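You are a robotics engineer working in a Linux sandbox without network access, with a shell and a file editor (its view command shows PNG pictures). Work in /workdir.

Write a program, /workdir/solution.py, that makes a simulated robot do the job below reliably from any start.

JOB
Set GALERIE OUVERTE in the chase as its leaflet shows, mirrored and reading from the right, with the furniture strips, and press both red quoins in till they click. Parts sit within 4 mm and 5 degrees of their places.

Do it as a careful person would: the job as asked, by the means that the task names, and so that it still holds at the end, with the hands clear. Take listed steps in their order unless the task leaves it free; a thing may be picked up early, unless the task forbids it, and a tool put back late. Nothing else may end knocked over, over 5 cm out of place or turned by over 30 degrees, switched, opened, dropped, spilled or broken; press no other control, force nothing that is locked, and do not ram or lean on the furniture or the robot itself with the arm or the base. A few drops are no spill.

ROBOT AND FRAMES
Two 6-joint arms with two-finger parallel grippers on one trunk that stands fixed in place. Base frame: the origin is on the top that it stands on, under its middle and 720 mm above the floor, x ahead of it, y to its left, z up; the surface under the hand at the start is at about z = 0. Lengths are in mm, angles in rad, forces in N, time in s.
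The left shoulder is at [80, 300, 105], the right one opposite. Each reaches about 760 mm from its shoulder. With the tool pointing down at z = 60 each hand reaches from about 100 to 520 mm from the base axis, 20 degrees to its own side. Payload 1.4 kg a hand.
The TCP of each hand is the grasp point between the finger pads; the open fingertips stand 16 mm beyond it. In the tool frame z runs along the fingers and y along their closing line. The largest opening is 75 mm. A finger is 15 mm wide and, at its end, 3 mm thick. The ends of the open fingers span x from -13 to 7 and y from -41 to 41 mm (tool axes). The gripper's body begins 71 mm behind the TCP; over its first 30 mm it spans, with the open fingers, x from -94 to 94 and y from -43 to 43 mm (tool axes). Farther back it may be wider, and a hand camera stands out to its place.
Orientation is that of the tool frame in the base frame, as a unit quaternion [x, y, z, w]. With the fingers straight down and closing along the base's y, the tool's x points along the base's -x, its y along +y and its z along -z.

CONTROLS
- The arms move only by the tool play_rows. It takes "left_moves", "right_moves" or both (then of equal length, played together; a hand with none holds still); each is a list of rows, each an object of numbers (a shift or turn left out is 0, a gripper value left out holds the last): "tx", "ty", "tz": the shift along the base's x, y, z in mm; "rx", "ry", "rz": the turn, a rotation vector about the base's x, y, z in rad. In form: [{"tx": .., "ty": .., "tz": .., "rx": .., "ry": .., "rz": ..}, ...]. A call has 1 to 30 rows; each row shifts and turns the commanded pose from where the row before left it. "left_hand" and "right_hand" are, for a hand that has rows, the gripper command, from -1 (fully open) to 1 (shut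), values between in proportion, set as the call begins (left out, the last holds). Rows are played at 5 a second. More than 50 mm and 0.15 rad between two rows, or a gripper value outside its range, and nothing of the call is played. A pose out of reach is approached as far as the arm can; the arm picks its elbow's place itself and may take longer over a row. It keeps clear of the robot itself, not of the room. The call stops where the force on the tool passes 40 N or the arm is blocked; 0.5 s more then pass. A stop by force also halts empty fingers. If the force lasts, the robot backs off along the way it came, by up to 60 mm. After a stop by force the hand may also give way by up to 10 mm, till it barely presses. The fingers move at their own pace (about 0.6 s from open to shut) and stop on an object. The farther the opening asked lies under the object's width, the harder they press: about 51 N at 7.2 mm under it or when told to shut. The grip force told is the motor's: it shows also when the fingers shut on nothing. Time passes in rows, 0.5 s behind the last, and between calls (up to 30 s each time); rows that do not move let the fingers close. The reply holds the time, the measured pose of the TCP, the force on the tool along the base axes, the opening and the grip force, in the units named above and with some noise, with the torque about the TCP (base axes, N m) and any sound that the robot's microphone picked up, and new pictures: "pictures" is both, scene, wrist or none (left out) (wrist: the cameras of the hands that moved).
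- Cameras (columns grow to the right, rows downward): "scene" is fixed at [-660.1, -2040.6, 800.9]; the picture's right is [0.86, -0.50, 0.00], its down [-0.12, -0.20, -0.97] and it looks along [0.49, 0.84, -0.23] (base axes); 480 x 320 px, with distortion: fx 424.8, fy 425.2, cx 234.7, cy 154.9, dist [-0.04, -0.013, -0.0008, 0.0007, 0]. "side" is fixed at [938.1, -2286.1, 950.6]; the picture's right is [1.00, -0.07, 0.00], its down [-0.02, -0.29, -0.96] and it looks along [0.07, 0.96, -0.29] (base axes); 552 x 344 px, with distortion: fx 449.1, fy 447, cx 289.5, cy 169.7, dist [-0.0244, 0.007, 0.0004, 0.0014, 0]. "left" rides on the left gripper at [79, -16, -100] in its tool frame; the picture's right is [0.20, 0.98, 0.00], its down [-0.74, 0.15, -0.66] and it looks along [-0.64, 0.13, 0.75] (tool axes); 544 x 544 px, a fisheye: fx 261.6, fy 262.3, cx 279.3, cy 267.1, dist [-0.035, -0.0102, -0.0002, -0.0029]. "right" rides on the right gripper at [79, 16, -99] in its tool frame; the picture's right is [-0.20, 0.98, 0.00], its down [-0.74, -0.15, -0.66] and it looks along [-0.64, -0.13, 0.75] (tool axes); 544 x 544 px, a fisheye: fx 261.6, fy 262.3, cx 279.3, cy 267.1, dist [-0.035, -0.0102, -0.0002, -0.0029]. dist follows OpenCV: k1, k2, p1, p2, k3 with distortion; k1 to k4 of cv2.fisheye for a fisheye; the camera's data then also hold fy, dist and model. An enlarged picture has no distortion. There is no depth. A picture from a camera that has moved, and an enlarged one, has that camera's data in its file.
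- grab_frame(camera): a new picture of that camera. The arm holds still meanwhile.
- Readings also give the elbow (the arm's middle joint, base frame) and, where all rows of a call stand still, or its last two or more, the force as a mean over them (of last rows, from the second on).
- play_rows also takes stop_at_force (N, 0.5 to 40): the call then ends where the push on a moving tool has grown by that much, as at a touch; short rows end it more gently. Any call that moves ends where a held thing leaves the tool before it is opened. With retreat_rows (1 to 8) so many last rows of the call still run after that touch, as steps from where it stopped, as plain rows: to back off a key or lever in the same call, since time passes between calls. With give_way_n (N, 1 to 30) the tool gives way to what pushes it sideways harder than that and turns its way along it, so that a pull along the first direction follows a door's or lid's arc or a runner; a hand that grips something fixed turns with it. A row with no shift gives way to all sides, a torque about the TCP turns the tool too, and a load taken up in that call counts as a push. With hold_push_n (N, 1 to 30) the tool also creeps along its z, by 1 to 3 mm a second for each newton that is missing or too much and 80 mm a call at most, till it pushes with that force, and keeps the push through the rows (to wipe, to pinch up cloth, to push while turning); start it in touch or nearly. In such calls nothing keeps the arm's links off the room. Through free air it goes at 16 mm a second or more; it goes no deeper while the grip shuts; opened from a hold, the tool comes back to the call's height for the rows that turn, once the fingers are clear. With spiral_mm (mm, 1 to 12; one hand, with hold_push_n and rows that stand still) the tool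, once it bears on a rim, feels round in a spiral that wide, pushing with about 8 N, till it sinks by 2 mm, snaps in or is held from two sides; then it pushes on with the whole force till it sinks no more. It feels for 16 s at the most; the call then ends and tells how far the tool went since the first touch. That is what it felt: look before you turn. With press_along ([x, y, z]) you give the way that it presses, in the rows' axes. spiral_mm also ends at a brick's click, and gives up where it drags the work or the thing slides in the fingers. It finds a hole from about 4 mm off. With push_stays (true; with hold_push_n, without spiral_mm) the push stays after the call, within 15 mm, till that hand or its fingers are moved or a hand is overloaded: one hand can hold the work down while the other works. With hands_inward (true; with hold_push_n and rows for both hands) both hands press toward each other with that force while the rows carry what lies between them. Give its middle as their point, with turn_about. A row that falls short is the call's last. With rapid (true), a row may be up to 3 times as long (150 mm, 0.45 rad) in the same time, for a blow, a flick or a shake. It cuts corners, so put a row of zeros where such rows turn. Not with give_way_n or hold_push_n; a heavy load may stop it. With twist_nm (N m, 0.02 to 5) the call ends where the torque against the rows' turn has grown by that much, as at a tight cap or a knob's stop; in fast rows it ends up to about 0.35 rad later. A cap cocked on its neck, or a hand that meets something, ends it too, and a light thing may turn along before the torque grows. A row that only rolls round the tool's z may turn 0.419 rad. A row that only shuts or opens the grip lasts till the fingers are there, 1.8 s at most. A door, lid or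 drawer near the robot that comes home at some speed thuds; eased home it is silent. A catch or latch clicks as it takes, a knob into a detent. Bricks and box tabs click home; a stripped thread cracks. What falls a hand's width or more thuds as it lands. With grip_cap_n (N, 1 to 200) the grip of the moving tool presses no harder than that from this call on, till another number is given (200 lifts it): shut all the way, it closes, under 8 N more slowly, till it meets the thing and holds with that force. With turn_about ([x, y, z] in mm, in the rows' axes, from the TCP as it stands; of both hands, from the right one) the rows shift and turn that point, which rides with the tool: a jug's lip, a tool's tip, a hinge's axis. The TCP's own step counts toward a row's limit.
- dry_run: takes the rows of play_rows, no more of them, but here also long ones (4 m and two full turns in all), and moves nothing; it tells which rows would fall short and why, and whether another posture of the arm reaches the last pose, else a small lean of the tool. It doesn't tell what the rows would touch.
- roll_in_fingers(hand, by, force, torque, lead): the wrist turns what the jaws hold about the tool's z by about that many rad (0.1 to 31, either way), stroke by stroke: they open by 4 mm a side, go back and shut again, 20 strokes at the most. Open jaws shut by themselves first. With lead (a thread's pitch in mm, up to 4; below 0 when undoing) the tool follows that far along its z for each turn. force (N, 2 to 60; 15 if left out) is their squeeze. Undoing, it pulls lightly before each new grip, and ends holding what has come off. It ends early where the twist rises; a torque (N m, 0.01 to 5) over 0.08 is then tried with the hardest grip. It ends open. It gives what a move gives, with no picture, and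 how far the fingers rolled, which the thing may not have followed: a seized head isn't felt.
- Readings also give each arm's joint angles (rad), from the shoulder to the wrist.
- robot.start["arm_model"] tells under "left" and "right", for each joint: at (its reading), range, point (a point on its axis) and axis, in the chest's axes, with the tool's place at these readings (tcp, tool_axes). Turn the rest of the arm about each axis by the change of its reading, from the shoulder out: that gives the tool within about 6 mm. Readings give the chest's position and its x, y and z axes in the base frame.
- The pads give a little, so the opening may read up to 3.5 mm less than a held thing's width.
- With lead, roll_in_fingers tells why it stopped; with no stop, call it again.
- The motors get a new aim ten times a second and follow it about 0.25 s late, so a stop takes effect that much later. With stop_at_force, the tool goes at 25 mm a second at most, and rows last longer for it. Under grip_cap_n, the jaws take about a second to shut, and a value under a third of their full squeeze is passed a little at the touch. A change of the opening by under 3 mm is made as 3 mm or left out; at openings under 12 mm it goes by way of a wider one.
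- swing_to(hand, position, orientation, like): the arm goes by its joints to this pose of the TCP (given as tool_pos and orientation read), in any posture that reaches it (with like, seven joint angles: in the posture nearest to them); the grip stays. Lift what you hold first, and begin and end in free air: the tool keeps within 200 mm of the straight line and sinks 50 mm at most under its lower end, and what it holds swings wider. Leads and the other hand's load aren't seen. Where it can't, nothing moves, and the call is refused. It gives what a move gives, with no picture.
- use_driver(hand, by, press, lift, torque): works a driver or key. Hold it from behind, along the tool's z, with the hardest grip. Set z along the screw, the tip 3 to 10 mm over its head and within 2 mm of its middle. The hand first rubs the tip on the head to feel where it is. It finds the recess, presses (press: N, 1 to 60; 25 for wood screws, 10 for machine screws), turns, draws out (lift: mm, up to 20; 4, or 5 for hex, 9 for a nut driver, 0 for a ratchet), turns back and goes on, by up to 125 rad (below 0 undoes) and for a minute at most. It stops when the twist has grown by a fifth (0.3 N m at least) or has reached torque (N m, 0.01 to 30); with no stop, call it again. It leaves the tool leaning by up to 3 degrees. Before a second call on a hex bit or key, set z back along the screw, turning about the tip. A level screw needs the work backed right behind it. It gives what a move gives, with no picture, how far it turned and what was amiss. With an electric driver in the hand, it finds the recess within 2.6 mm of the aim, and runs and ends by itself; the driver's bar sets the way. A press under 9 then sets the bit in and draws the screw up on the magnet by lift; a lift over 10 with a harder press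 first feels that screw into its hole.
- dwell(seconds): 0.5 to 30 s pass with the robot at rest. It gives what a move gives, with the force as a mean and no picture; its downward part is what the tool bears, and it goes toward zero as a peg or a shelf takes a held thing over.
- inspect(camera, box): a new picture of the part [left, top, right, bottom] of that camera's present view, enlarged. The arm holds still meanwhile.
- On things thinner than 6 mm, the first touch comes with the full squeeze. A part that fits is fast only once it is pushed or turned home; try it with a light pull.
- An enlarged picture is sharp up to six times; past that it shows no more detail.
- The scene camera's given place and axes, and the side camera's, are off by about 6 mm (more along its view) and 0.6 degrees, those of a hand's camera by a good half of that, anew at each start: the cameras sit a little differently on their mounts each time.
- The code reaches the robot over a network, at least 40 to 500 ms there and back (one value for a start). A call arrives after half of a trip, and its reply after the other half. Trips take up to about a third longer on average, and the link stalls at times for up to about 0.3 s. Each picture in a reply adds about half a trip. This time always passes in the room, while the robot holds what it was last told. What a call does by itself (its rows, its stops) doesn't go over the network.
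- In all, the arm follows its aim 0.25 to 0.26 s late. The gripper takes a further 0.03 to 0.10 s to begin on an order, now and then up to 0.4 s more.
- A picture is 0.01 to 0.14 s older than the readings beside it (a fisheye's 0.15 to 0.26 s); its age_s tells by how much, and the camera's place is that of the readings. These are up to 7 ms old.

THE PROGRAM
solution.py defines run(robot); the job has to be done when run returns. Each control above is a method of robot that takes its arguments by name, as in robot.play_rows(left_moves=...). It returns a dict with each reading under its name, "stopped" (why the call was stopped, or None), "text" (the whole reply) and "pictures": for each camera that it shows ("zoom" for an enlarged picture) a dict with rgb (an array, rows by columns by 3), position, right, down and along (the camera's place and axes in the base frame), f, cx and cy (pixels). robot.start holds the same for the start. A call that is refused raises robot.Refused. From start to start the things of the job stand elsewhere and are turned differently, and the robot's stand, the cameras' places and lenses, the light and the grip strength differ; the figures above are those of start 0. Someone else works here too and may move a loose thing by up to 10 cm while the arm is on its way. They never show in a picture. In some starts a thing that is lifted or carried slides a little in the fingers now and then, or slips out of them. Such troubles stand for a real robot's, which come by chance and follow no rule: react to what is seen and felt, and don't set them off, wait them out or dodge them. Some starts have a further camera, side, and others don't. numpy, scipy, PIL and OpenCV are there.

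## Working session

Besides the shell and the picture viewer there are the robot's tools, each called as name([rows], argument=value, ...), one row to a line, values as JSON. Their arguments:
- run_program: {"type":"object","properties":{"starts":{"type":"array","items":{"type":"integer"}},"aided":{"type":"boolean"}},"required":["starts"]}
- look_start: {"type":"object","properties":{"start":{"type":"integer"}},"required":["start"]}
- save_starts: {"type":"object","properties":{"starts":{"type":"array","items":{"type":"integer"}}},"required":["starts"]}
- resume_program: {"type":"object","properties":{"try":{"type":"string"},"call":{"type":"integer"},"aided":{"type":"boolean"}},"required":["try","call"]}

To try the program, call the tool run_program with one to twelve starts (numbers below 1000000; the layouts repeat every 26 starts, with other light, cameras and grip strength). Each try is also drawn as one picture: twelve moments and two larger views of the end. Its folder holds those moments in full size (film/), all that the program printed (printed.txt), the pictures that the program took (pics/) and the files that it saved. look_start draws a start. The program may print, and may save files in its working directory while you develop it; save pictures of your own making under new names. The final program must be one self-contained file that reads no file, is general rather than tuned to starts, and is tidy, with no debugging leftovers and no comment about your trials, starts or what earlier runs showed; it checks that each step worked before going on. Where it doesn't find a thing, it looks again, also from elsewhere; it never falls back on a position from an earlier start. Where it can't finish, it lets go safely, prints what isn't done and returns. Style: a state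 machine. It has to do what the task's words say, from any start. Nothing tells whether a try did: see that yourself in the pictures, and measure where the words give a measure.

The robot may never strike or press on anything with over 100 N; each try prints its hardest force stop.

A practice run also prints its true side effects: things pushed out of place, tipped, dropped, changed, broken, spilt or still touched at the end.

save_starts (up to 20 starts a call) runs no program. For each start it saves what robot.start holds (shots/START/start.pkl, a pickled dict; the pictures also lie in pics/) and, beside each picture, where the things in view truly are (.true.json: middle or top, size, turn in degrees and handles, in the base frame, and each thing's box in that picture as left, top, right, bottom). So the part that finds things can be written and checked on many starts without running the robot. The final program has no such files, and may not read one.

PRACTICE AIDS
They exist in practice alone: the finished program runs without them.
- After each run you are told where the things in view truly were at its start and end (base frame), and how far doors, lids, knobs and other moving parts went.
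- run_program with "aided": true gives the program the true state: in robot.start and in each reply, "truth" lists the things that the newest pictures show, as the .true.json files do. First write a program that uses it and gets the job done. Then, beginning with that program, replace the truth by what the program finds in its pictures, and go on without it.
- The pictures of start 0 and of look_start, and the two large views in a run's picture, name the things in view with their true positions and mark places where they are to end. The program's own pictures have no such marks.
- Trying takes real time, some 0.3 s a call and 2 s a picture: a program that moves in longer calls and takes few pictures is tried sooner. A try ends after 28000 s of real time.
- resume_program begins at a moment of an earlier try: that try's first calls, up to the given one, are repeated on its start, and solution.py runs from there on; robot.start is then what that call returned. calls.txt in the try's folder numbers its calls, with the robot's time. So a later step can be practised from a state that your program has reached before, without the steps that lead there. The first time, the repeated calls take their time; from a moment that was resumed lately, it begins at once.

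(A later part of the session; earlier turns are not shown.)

```bash
cd /workdir; ls; ls dev; cat dev/build.sh; cat dev/p1_model.py
```

```text
dev
pics
runs
shots
solution.py
start0
__pycache__
above.png
build.sh
calib.py
calposes.pkl
calposes2.pkl
dbg.py
exp.py
glyph.pkl
glyph_extract.py
glyph_hand.py
glyphs.txt
harness.py
kin.py
main.py
mont.py
p1_model.py
p2_vision.py
p3_arm.py
vis0.py
x1.py
#!/bin/bash
cd /workdir/dev
python3 - <<'PY'
import os
s=''.join(open(f).read() for f in ('p1_model.py','p2_vision.py','p2b_detect.py','p3_arm.py','p4_job.py') if os.path.exists(f))
s=s.replace('#GLYPHS#\n',open('glyphs.txt').read() if os.path.exists('glyphs.txt') else 'GLYPHS = {}\n')
open('main.py','w').write(s.rstrip()+'\n')
PY
"""Sets GALERIE OUVERTE in the chase, adds the furniture and presses the quoins home.

The hand cameras are located against a model of the things on the board, so that every
move is made in the board's frame and not by the motors' readings alone.  The right hand
sets all parts; the left hand passes over those that lie beyond the right one's reach.
Lengths are in mm and angles in rad.
"""
import cv2
import numpy as np
from scipy.spatial.transform import Rotation

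# ---------------------------------------------------------------------------- poses


def pose(position=(0, 0, 0), rotation=None):
    matrix = np.eye(4)
    matrix[:3, 3] = position
    if rotation is not None:
        matrix[:3, :3] = rotation
    return matrix


def turn(vector):
    return pose(rotation=Rotation.from_rotvec(vector).as_matrix())


def flat(x, y, z, yaw=0.0):
    return pose((x, y, z)) @ turn((0, 0, yaw))


def inverse(matrix):
    return pose(-matrix[:3, :3].T @ matrix[:3, 3], matrix[:3, :3].T)


def apply(matrix, points):
    return np.asarray(points, float) @ matrix[:3, :3].T + matrix[:3, 3]


def nudged(matrix, step):
    """The pose shifted by step[:3] and turned about its own origin by step[3:]."""
    return pose(matrix[:3, 3] + step[:3], turn(step[3:])[:3, :3] @ matrix[:3, :3])


def difference(matrix, other):
    """The step that nudges other to matrix."""
    rotation = Rotation.from_matrix(matrix[:3, :3] @ other[:3, :3].T)
    return np.r_[matrix[:3, 3] - other[:3, 3], rotation.as_rotvec()]


def yaw_of(matrix):
    return np.arctan2(-matrix[0, 1], matrix[1, 1])


def wrap(angle, period=2 * np.pi):
    return (angle + period / 2) % period - period / 2


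def length(vector):
    return float(np.linalg.norm(vector))


# ---------------------------------------------------------------------------- the things
# A thing's origin is the middle of its underside.  As set in the chase, its x points
# away from the robot and its y to the left.

BOARD_TOP = 12.0
BOARD_SIZE = (318.0, 798.0, 12.0)
CHASE_SIZE = (168.0, 234.0, 16.0)
HOLLOW = (138.0, 204.0)
FLOOR = 3.0
SEATS = (-55.0, 55.0)
LETTER_DEPTH, LETTER_HEIGHT, SHOULDER = 42.0, 23.0, 20.0
LETTER_WIDTH = {"G": 31.0, "A": 33.0, "L": 25.6, "E": 24.0, "R": 29.5, "I": 17.5,
                "O": 27.7, "U": 26.4, "V": 30.0, "T": 23.0}
BAR_SIZE = {"long strip": (17.0, 186.0, 16.0), "short strip": (17.0, 119.0, 16.0),
            "quoin": (18.0, 50.0, 18.0)}

#GLYPHS#

# Usual colours of the materials: lit from above, and on a side.
COLOURS = {
    "table": ((85, 115, 95), (85, 115, 95)),
    "board": ((200, 165, 108), (130, 98, 55)),
    "wood": ((190, 148, 80), (135, 96, 45)),
    "ink": ((62, 61, 62), (35, 33, 30)),
    "iron": ((112, 116, 124), (42, 44, 48)),
    "white": ((200, 200, 200), (90, 90, 90)),
    "mark": ((185, 55, 55), (185, 55, 55)),
    "long strip": ((142, 82, 48), (78, 40, 18)),
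    "short strip": ((102, 48, 42), (55, 20, 14)),
    "quoin": ((165, 52, 56), (95, 20, 18)),
}
MATERIAL = {name: 2 * index for index, name in enumerate(COLOURS)}
PALETTE = np.array([colour for pair in COLOURS.values() for colour in pair], float)
GLYPH_SCALE = 8


def block(size, centre=(0.0, 0.0), foot=0.0):
    low = np.array([centre[0] - size[0] / 2, centre[1] - size[1] / 2, foot])
    return low, low + size


def points_along(start, end, spacing, margin):
    span = length(end - start)
    count = max(int((span - 2 * margin) / spacing), 1)
    share = (margin + (np.arange(count) + 0.5) * (span - 2 * margin) / count) / span
    return start + share[:, None] * (end - start), np.tile((end - start) / span, (count, 1))


def box_edges(low, high, spacing, top_only=False):
    ring = np.array([(low[0], low[1]), (high[0], low[1]), (high[0], high[1]), (low[0], high[1])])
    lines = []
    for here, there in zip(ring, np.roll(ring, -1, axis=0)):
        lines.append((np.r_[here, high[2]], np.r_[there, high[2]]))
        if not top_only:
            lines.append((np.r_[here, low[2]], np.r_[there, low[2]]))
            lines.append((np.r_[here, low[2]], np.r_[here, high[2]]))
    return [points_along(a, b, spacing, 1.2) for a, b in lines if length(b - a) > 3]


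class Thing:
    """A rigid thing made of boxes, with points on its edges for fitting it to pictures."""

    def __init__(self, kind, place=None):
        self.kind = kind
        self.pose = np.eye(4) if place is None else place
        self.is_letter = kind in LETTER_WIDTH
        self.glyph = None
        if kind == "board":
            self.size = np.array(BOARD_SIZE)
            self.boxes = [(*block(self.size), "board")]
            edges = box_edges(*block(self.size), 5.0)
        elif kind == "chase":
            edges = self._shape_chase()
        elif self.is_letter:
            self.size = np.array([LETTER_DEPTH, LETTER_WIDTH[kind], LETTER_HEIGHT])
            body = block((*self.size[:2], SHOULDER))
            self.boxes = [(*body, "wood")]
            edges = box_edges(*body, 3.0)
        else:
            self.size = np.array(BAR_SIZE[kind])
            self.boxes = [(*block(self.size), kind)]
            edges = box_edges(*block(self.size), 2.0)
            if kind == "quoin":
                stripe = block((2.4, 44.0, 0.05), foot=self.size[2])
                self.boxes.append((*stripe, "white"))
                edges += box_edges(*stripe, 3.0, top_only=True)
        self.relief_from = sum(len(points) for points, _ in edges)
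        if self.is_letter and kind in GLYPHS:
            edges += self._shape_glyph()
        self.points = np.vstack([points for points, _ in edges])
        self.tangents = np.vstack([tangents for _, tangents in edges])

    def _shape_chase(self):
        self.size = np.array(CHASE_SIZE)
        depth, width, height = CHASE_SIZE
        rim = (depth - HOLLOW[0]) / 2
        self.boxes = [(*block((depth, width, FLOOR)), "iron")]
        for side in (-1, 1):
            self.boxes.append((*block((rim, width, height), (side * (depth - rim) / 2, 0)), "iron"))
            self.boxes.append((*block((depth, rim, height), (0, side * (width - rim) / 2)), "iron"))
        edges = box_edges(*block(self.size), 2.5)
        edges += box_edges(*block((*HOLLOW, height)), 2.5, top_only=True)
        for seat in SEATS:
            mark = block((4.0, 50.0, 0.05), (-HOLLOW[0] / 2 - 4.0, seat), height)
            self.boxes.append((*mark, "mark"))
            edges += box_edges(*mark, 2.5, top_only=True)
            for side in (-1, 1):
                tick = block((16.0, 2.5, 3.0), (-HOLLOW[0] / 2 + 8.0, seat + side * 27.0), FLOOR)
                self.boxes.append((*tick, "white"))
        return edges

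    def _shape_glyph(self):
        outlines = [np.array(ring.split(), float).reshape(-1, 2) / 10 for ring in GLYPHS[self.kind]]
        self.glyph = np.zeros((48 * GLYPH_SCALE, 48 * GLYPH_SCALE), np.uint8)
        cv2.fillPoly(self.glyph, [np.round((ring[:, ::-1] + 24) * GLYPH_SCALE).astype(np.int32)
                                  for ring in outlines], 1)
        edges = []
        for ring in outlines:
            corners = np.c_[ring, np.full(len(ring), LETTER_HEIGHT)]
            for a, b in zip(corners, np.roll(corners, -1, axis=0)):
                if length(b - a) > 1.5:
                    edges.append(points_along(a, b, 1.6, 0.5))
        return edges

    def inked(self, points):
        cell = np.clip(np.round((points[:, :2] + 24) * GLYPH_SCALE), 0, len(self.glyph) - 1).astype(int)
        return self.glyph[cell[:, 0], cell[:, 1]] > 0

    def edges_from(self, eye):
        """Edge points and their directions in the board's frame, as they show from the eye."""
        points = self.points.copy()
        relief, along = points[self.relief_from:], self.tangents[self.relief_from:]
        to_eye = apply(inverse(self.pose), eye) - relief
        facing = along[:, 1] * to_eye[:, 0] - along[:, 0] * to_eye[:, 1] > 0
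        relief[facing, 2] = SHOULDER
        return apply(self.pose, points), self.tangents @ self.pose[:3, :3].T

    def hit(self, eye, rays):
        """For each ray, the distance to this thing and the index of the colour met there."""
        eye, rays = apply(inverse(self.pose), eye), rays @ self.pose[:3, :3]
        rays = np.where(np.abs(rays) < 1e-9, 1e-9, rays)
        distance, colour = np.full(len(rays), np.inf), np.zeros(len(rays), int)
        for low, high, material in self.boxes:
            first, second = (low - eye) / rays, (high - eye) / rays
            entries = np.minimum(first, second)
            entry = entries.max(axis=1)
            met = (entry <= np.maximum(first, second).min(axis=1)) & (entry > 0) & (entry < distance)
            distance[met] = entry[met]
            colour[met] = MATERIAL[material] + (np.abs(self.pose[2, entries[met].argmax(axis=1)]) < 0.7)
        if self.glyph is not None:
            for level in np.linspace(LETTER_HEIGHT, SHOULDER + 0.05, 4):
                entry = (level - eye[2]) / rays[:, 2]
                met = (entry > 0) & (entry < distance) & self.inked(eye + entry[:, None] * rays)
                distance[met] = entry[met]
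                colour[met] = MATERIAL["ink"] + (level < LETTER_HEIGHT)
        return distance, colour

    @property
    def centre(self):
        return apply(self.pose, (0, 0, self.size[2] / 2))

    def footprint(self, margin=0.0):
        signs = np.array([(-1, -1), (1, -1), (1, 1), (-1, 1)])
        return apply(self.pose, np.c_[signs * (self.size[:2] / 2 + margin), np.zeros(4)])[:, :2]


def cast(things, eye, rays):
    """For each ray: the distance, the index of the thing (-1 for the table) and the colour met."""
    distance = eye[2] / np.maximum(-rays[:, 2], 1e-6)
    owner, colour = np.full(len(rays), -1), np.full(len(rays), MATERIAL["table"])
    for index, thing in enumerate(things):
        offset = thing.centre - eye
        near = np.flatnonzero(offset @ offset - (rays @ offset) ** 2 < thing.size @ thing.size / 4 + 1)
        if len(near):
            reach, met_colour = thing.hit(eye, rays[near])
            met = reach < distance[near]
            distance[near[met]], owner[near[met]], colour[near[met]] = reach[met], index, met_colour[met]
    return distance, owner, colour
```

```bash
cd /workdir; cat dev/p2_vision.py; cat dev/p3_arm.py
```

```text
# ---------------------------------------------------------------------------- pictures

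TIP = 16.0
# Sections of a finger: height in the tool's z, its span in x, and its thickness in front.
FINGER = ((TIP, -5.9, 6.2, 2.6), (-10.0, -26.2, 6.2, 7.2), (-35.0, -43.0, 7.5, 20.0),
          (-56.0, -52.0, 9.0, 33.0), (-72.0, -52.0, 12.0, 33.0))
PALM = np.array([(x, y, z) for x in (-55, 14) for y in (-70, -20, 20, 70) for z in (-69, -100, -150)])


def finger_corners(section, side, opening):
    height, back, front, thickness = section
    return [(x, side * (opening / 2 + y), height)
            for x, y in ((back, 0), (front, 0), (front, thickness), (back, 2.6))]


def camera_pose(picture):
    axes = np.array([picture["right"], picture["down"], picture["along"]]).T
    return pose(picture["position"], Rotation.from_matrix(axes).as_matrix())


class View:
    """A hand camera's picture, with the camera's pose in the board's frame."""

    def __init__(self, picture, camera, mount, opening):
        self.picture, self.pose = picture, camera
        self.rgb = picture["rgb"].astype(np.float32)
        self.focal = np.array([picture["f"], picture.get("fy", picture["f"])])
        self.middle = np.array([picture["cx"], picture["cy"]])
        self.lens = picture["dist"] if picture.get("model") == "fisheye" else None
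        self.clear = self._clear_pixels(mount, opening)

    @property
    def eye(self):
        return self.pose[:3, 3]

    def _bend(self, angle):
        k, square = self.lens, angle * angle
        return 1 + square * (k[0] + square * (k[1] + square * (k[2] + square * k[3])))

    def pixels_of(self, local):
        if self.lens is None:
            scale = 1 / np.maximum(local[:, 2], 1e-3)
        else:
            radius = np.hypot(local[:, 0], local[:, 1]) + 1e-9
            angle = np.minimum(np.arctan2(radius, local[:, 2]), 1.3)
            scale = angle * self._bend(angle) / radius
        return local[:, :2] * scale[:, None] * self.focal + self.middle

    def project(self, points):
        return self.pixels_of(apply(inverse(self.pose), points))

    def rays(self, pixels):
        plane = (pixels - self.middle) / self.focal
        radius = np.hypot(plane[:, 0], plane[:, 1]) + 1e-9
        angle = np.arctan(radius) if self.lens is None else radius
        for _ in range(0 if self.lens is None else 6):
            angle = radius / self._bend(np.minimum(angle, 1.3))
        return np.c_[plane * (np.sin(angle) / radius)[:, None], np.cos(angle)] @ self.pose[:3, :3].T

    def _clear_pixels(self, mount, opening):
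        """Marks the pixels that show the room, and not the hand or the lens's dark rim."""
        rows, columns = self.rgb.shape[:2]
        clear = np.zeros((rows, columns), np.uint8)
        if self.lens is None:
            clear[3:-3, 3:-3] = 1
        else:
            cv2.circle(clear, tuple(int(v) for v in np.round(self.middle)), min(rows, columns) // 2 - 6, 1, -1)
            clear[:3], clear[-3:], clear[:, :3], clear[:, -3:] = 0, 0, 0, 0
        solids = [finger_corners(a, side, opening) + finger_corners(b, side, opening)
                  for side in (-1, 1) for a, b in zip(FINGER, FINGER[1:])]
        for solid in solids + [PALM]:
            hull = cv2.convexHull(np.round(self.pixels_of(apply(inverse(mount), solid))).astype(np.int32))
            cv2.fillConvexPoly(clear, hull, 0)
        return cv2.erode(clear, np.ones((7, 7), np.uint8))

    def is_clear(self, pixels):
        cell = np.round(np.clip(pixels, 0, np.array(self.clear.shape[::-1]) - 1)).astype(int)
        return self.clear[cell[..., 1], cell[..., 0]] > 0

    def colours_at(self, pixels):
        pixels = pixels.astype(np.float32)
        return cv2.remap(self.rgb, pixels[..., 0], pixels[..., 1], cv2.INTER_LINEAR)


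def mount_by_fingers(view, mount, opening):
    """The camera's pose on the tool, shifted until the fingers' outline lies on their picture."""
    lines = []
    for side in (-1, 1):
        tip, middle, root = (np.array(finger_corners(section, side, opening)) for section in FINGER[:3])
        outline = [root[0], middle[0], tip[0], tip[1], tip[2], middle[2]][::side]
        spacings = (4.0, 2.5, 2.0, 0.25, 1.5)[::side]
        lines += [points_along(a, b, spacing, 0.4) for a, b, spacing in zip(outline, outline[1:], spacings)]
    points, tangents = (np.vstack(column) for column in zip(*lines))
    local = apply(inverse(mount), points)
    along = view.pixels_of(local + 0.3 * tangents @ mount[:3, :3]) - view.pixels_of(local)
    normals = along[:, ::-1] * (1, -1) / np.linalg.norm(along, axis=1)[:, None]
    shift = np.zeros(3)
    for span, step, width in ((10.0, 1.0, 1.5), (1.2, 0.2, 0.8)):
        steps = np.arange(-span, span + 0.01, step)
        shifts = shift + np.stack(np.meshgrid(steps, steps, 1.5 * steps), axis=-1).reshape(-1, 3)
        pixels = view.pixels_of((local + shifts[:, None]).reshape(-1, 3)).reshape(len(shifts), -1, 2)
        outside, inside = (view.colours_at(pixels + k * width * normals).max(axis=2) for k in (1, -1))
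        shift = shifts[np.minimum(outside - inside, 70).sum(axis=1).argmax()]
    return mount @ pose(-shift)


def tone(rgb):
    """Brightness, redness and greenness on a log scale, where a colour cast is only an offset."""
    red, green, blue = np.moveaxis(np.log(np.maximum(rgb, 0) + 10.0), -1, 0)
    return np.stack([(red + green + blue) / 3, red - blue, green - (red + blue) / 2], axis=-1)


PALETTE_TONE = tone(PALETTE)


def expected_edges(view, things, wanted):
    """The visible edge points of the wanted things, with the change of tone across each."""
    parts = [thing.edges_from(view.eye) for thing in wanted]
    owner = np.concatenate([np.full(len(points), things.index(thing))
                            for thing, (points, _) in zip(wanted, parts)])
    points, tangents = (np.vstack(column) for column in zip(*parts))
    pixels = view.project(points)
    along = view.project(points + 0.5 * tangents) - pixels
    stretch = np.linalg.norm(along, axis=1) + 1e-9
    normals = along[:, ::-1] * (1, -1) / stretch[:, None]
    keep = view.is_clear(pixels) & (stretch > 0.15)
    owner, points, pixels, normals, stretch = (a[keep] for a in (owner, points, pixels, normals, stretch))
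    offset = points - view.eye
    reach = np.linalg.norm(offset, axis=1)
    rays = np.vstack([offset / reach[:, None]] + [view.rays(pixels + s * normals) for s in (-1.6, -0.3, 0.3, 1.6)])
    distance, _, colour = (a.reshape(5, -1) for a in cast(things, view.eye, rays))
    change = PALETTE_TONE[colour[4]] - PALETTE_TONE[colour[1]]
    contrast = np.linalg.norm(change / (0.3, 0.12, 0.08), axis=1)
    keep = ((distance[0] > reach - 0.7) & (contrast > 1.1)
            & (colour[1] // 2 == colour[2] // 2) & (colour[3] // 2 == colour[4] // 2) & (colour[2] != colour[3]))
    weight = np.minimum(stretch * 2.5, 1.0) * np.minimum(contrast / 3, 1.0)
    return tuple(a[keep] for a in (owner, points, pixels, normals, change, weight))


def find_edges(view, pixels, normals, change, radius, count=3):
    """Searches along each normal for steps of the expected kind; gives their offsets and merits."""
    offsets = np.arange(-radius - 2, radius + 2.01, 0.5)
    line = pixels[:, None] + offsets[None, :, None] * normals[:, None]
    side = normals[:, None, ::-1] * (0.8, -0.8)
    profile = sum(view.colours_at(line + k * side) for k in (-1, 0, 1)) / 3
    tones = tone(profile)
    seen = tones[:, 8:] - tones[:, :-8]
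    spread = (0.25, 0.07, 0.05) + np.abs(change) * (0.45, 0.3, 0.3) + 0.12 * np.abs(change[:, 1:]).max(axis=1)[:, None]
    direction = change / spread ** 2
    response = np.einsum("nsk,nk->ns", seen, direction) / np.einsum("nk,nk->n", change, direction)[:, None]
    mismatch = (((seen - change[:, None]) / spread[:, None]) ** 2).sum(axis=2)
    per_channel = direction @ np.array([(1 / 3, 1 / 3, 1 / 3), (1, 0, -1), (-0.5, 1, -0.5)])
    slope = (profile[:, 6:-2] + profile[:, 5:-3] - profile[:, 3:-5] - profile[:, 2:-6])
    step = profile[:, 8:] - profile[:, :-8]
    axis = step + 0.5 * step * (per_channel[:, None] * step > 0)
    sharp = np.einsum("nsk,nsk->ns", slope, axis) / (np.linalg.norm(axis, axis=2) + 1e-6)
    before, here, after = sharp[:, :-2], sharp[:, 1:-1], sharp[:, 2:]
    peak = (here >= before) & (here > after) & (response[:, 1:-1] > 0.3) & view.is_clear(line[:, 5:-5])
    merit = peak * np.minimum(response[:, 1:-1], 1.0) / (1 + mismatch[:, 1:-1] / 4)
    place = offsets[5:-5] + 0.25 * (before - after) / np.minimum(before - 2 * here + after, -1e-6)
    best = np.argsort(-merit, axis=1)[:, :count]
    return np.take_along_axis(place, best, axis=1), np.take_along_axis(merit, best, axis=1)


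def fit(view, things, spreads, radii=(10, 6, 3, 2)):
    """Moves the view and the things in spreads so that the things' edges meet those in the picture.

    spreads gives, for the view and for each thing that is to be used, how far it may be off in
    x, y, z and about these axes (0 for what is known).  Returns for each thing the number of its
    edge points in sight and the share of them that were found.
    """
    used = [thing for thing in things if thing in spreads]
    movers = [view] + used
    slot = np.zeros(len(things), int)
    slot[[things.index(thing) for thing in used]] = np.arange(1, len(movers))
    starts = [mover.pose for mover in movers]
    stiffness = 1 / np.maximum(np.concatenate([spreads[mover] for mover in movers]), 1e-6) ** 2
    for radius in radii:
        owner, points, pixels, normals, change, weight = expected_edges(view, things, used)
        if len(owner) < 5:
            return {thing: (0, 0.0) for thing in used}
        owner = slot[owner]
        place, merit = find_edges(view, pixels, normals, change, radius)
        frames = np.array([mover.pose for mover in movers])[owner]
        local = np.einsum("nji,nj->ni", frames[:, :3, :3], points - frames[:, :3, 3])
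        rows = np.arange(len(owner))
        for scale in np.geomspace(0.6 * radius, max(0.25 * radius, 0.6), 4):
            frames = np.array([mover.pose for mover in movers])[owner]
            lever = np.einsum("nij,nj->ni", frames[:, :3, :3], local)
            points = lever + frames[:, :3, 3]
            now = view.project(points)
            gaps = place - np.einsum("nk,nk->n", now - pixels, normals)[:, None]
            liking = merit / (1 + (gaps / scale) ** 2) ** 2
            choice = liking.argmax(axis=1)
            gap, trust = gaps[rows, choice], liking[rows, choice] * weight / scale ** 2
            pull = np.stack([np.einsum("nk,nk->n", view.project(points + 0.1 * axis) - now, normals) * 10
                             for axis in np.eye(3)], axis=1)
            jacobian = np.zeros((len(owner), len(movers), 6))
            jacobian[:, 0] = -np.c_[pull, np.cross(points - view.eye, pull)]
            jacobian[rows, owner] = np.c_[pull, np.cross(lever, pull)]
            jacobian = jacobian.reshape(len(owner), -1)
            drift = np.concatenate([difference(mover.pose, start) for mover, start in zip(movers, starts)])
            step = np.linalg.solve((jacobian.T * trust) @ jacobian + np.diag(stiffness),
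                                   jacobian.T @ (trust * gap) - stiffness * drift)
            for mover, part in zip(movers, step.reshape(-1, 6)):
                mover.pose = nudged(mover.pose, part)
    found = (np.abs(gap) < 1.0) & (merit[rows, choice] > 0.15)
    sight = np.bincount(owner, weight, len(movers))
    shares = np.bincount(owner, weight * found, len(movers)) / np.maximum(sight, 1e-6)
    return {thing: (sight[index], shares[index]) for index, thing in enumerate(movers) if index}


# ---------------------------------------------------------------------------- the arms

DOWN = turn((0, np.pi, 0))
ROW_KEYS = ("tx", "ty", "tz", "rx", "ry", "rz")
FULL_OPENING = 75.0


def shifted(matrix, x=0.0, y=0.0, z=0.0):
    return pose((x, y, z)) @ matrix


def between(start, end, share):
    """A tool pose on the straight way from start to end, whose yaw never passes half a turn."""
    yaws = np.array([yaw_of(start), yaw_of(end)])
    leans = [difference(turn((0, 0, -yaw)) @ tool, DOWN)[3:] for yaw, tool in zip(yaws, (start, end))]
    weights = np.array([1 - share, share])
    position = weights @ (start[:3, 3], end[:3, 3])
    return flat(*position, weights @ yaws) @ turn(weights @ leans) @ DOWN


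class Arm:
    """An arm that is moved by its tool's true pose.

    How far the readings are off that pose is learnt from the hand camera's pictures, as offsets
    of the joints, the base and the tool.
    """

    def __init__(self, robot, side):
        self.robot, self.side = robot, side
        model = robot.start["arm_model"][side]
        self.real_joints = np.flatnonzero(np.any(model["axis"], axis=1))
        self.rest, self.limits, pivots, axes = (np.array(model[key], float)[self.real_joints]
                                                for key in ("at", "range", "point", "axis"))
        chest = pose(robot.start["chest position"], np.array(robot.start["chest axes"]).T)
        self.pivots = apply(chest, pivots)
        self.axes = axes @ chest[:3, :3].T / np.linalg.norm(axes, axis=1)[:, None]
        self.rest_tool = chest @ pose(model["tcp"], Rotation.from_matrix(np.array(model["tool_axes"]).T).as_matrix())
        spread = np.r_[[0.03] * 6, [0.012] * 6, [0.004] * 6, 8, 8, 5, 0.01, 0.01, 0.01, 2, 2, 2, 0.01, 0.01, 0.01]
        self.offsets, self.doubt = np.zeros(len(spread)), np.diag(spread ** 2)
        self.take(robot.start)
        self.aim = self.read
        self.seen_at, self.remainder = self.joints, np.zeros(6)
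        self.mount = inverse(self.read) @ camera_pose(robot.start["pictures"][side])
        self.held, self.grip = None, None

    def take(self, reply):
        rotation = Rotation.from_quat(reply[self.side + "_orientation"]).as_matrix()
        self.read = pose(reply[self.side + "_tool_pos"], rotation)
        self.joints = np.array(reply[self.side + "_joint angles"])[self.real_joints]
        self.opening = reply[self.side + "_grip_width"]
        self.reply = reply

    # ---- kinematics

    def forward(self, joints):
        """The tool's pose at these joint angles, and how it moves with each of them."""
        frame, lines = np.eye(4), []
        turns = Rotation.from_rotvec(self.axes * (joints - self.rest)[:, None]).as_matrix()
        for pivot, axis, rotation in zip(self.pivots, self.axes, turns):
            lines.append((apply(frame, pivot), frame[:3, :3] @ axis))
            frame = frame @ pose(pivot - rotation @ pivot, rotation)
        tool = frame @ self.rest_tool
        pivots, axes = np.array(lines).transpose(1, 0, 2)
        return tool, np.c_[np.cross(axes, tool[:3, 3] - pivots), axes].T

    def joints_for(self, tool):
        """The joint angles for this reading of the tool's pose, or None beyond the arm's length."""
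        joints = self.rest.copy()
        joints[0] = np.arctan2(*(tool[:3, 3] - self.pivots[0])[1::-1])
        joints[5] = joints[0] - yaw_of(tool)
        for _ in range(15):
            reached, jacobian = self.forward(joints)
            step = np.linalg.lstsq(jacobian, difference(tool, reached), rcond=None)[0]
            joints = joints + step / max(1.0, np.abs(step).max() / 0.4)
            if np.abs(step).max() < 1e-3:
                return joints
        return None

    def reaches(self, tool, margin=0.04):
        joints = self.joints_for(self.reading_for(tool))
        return joints is not None and np.all(np.abs(joints - self.limits.mean(axis=1))
                                             < np.ptp(self.limits, axis=1) / 2 - margin)

    # ---- readings and truth

    def _influence(self, joints):
        tool, jacobian = self.forward(joints)
        of_base = np.eye(6)
        of_base[:3, 3:] = np.cross(np.eye(3), tool[:3, 3] - self.pivots[0]).T
        return np.c_[jacobian, jacobian * jacobian[2] / 300, jacobian * (joints - self.rest),
                     of_base, np.kron(np.eye(2), tool[:3, :3])]

    def error_at(self, joints):
        nearness = np.exp(-np.sum((joints - self.seen_at) ** 2) / 0.5)
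        return self._influence(joints) @ self.offsets + nearness * self.remainder

    def learn(self, tool):
        """Takes in where a picture has shown the tool to be."""
        error, influence = difference(tool, self.read), self._influence(self.joints)
        noise = np.diag(np.array([0.8, 0.8, 0.6, 0.007, 0.007, 0.007]) ** 2)
        gain = np.linalg.solve(influence @ self.doubt @ influence.T + noise, influence @ self.doubt).T
        self.offsets = self.offsets + gain @ (error - influence @ self.offsets)
        self.doubt = self.doubt - gain @ influence @ self.doubt
        self.seen_at, self.remainder = self.joints, error - influence @ self.offsets

    @property
    def tool(self):
        return nudged(self.read, self.error_at(self.joints))

    def reading_for(self, tool):
        reading = tool
        for _ in range(2):
            joints = self.joints_for(reading)
            reading = nudged(tool, -self.error_at(self.joints if joints is None else joints))
        return reading

    # ---- moving

    def play(self, aims, opening=None, **options):
        """Plays one row for each commanded pose; tells whether they all ran."""
        rows = [dict(zip(ROW_KEYS, difference(aim, before).tolist()))
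                for before, aim in zip([self.aim] + aims, aims)]
        if opening is not None:
            options[self.side + "_hand"] = float(np.clip(1 - 2 * opening / FULL_OPENING, -1, 1))
        self.take(self.robot.play_rows(**{self.side + "_moves": rows}, **options))
        ran = not self.reply["stopped"] and "out of reach" not in self.reply["text"]
        self.aim = aims[-1] if ran else self.read
        if self.held is not None:
            self.held.pose = self.tool @ self.grip
        return ran

    def move(self, tool, pace=40.0, opening=None, **options):
        """Goes straight to a pose, by at most about pace mm a row, and slows down toward its end."""
        start, goal = self.aim, self.reading_for(tool)
        step = difference(goal, start)
        turning = max(length(step[3:]), abs(yaw_of(goal) - yaw_of(start)))
        count = int(np.clip(np.ceil(max(length(step[:3]) / pace, turning / 0.14)), 1, 27))
        shares = np.minimum(np.r_[np.arange(1, count), count - 0.3, count, count] / count, 1)
        return self.play([between(start, goal, share) for share in shares], opening, **options)

    def settle(self, tool, tolerance=(1.0, 1.0, 1.0), tries=3):
        """Makes up for the joints' friction by commanding beyond the pose by what is missing."""
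        for _ in range(tries):
            missing = difference(tool, self.tool)
            if np.all(np.abs(missing[:3]) < tolerance) and length(missing[3:]) < 0.015:
                return True
            if not self.play([nudged(self.aim, np.clip(missing, -6, 6))] * 2):
                return False
        return bool(np.all(np.abs(difference(tool, self.tool)[:3]) < tolerance))

    def set_fingers(self, opening):
        return self.play([self.aim], opening)
```

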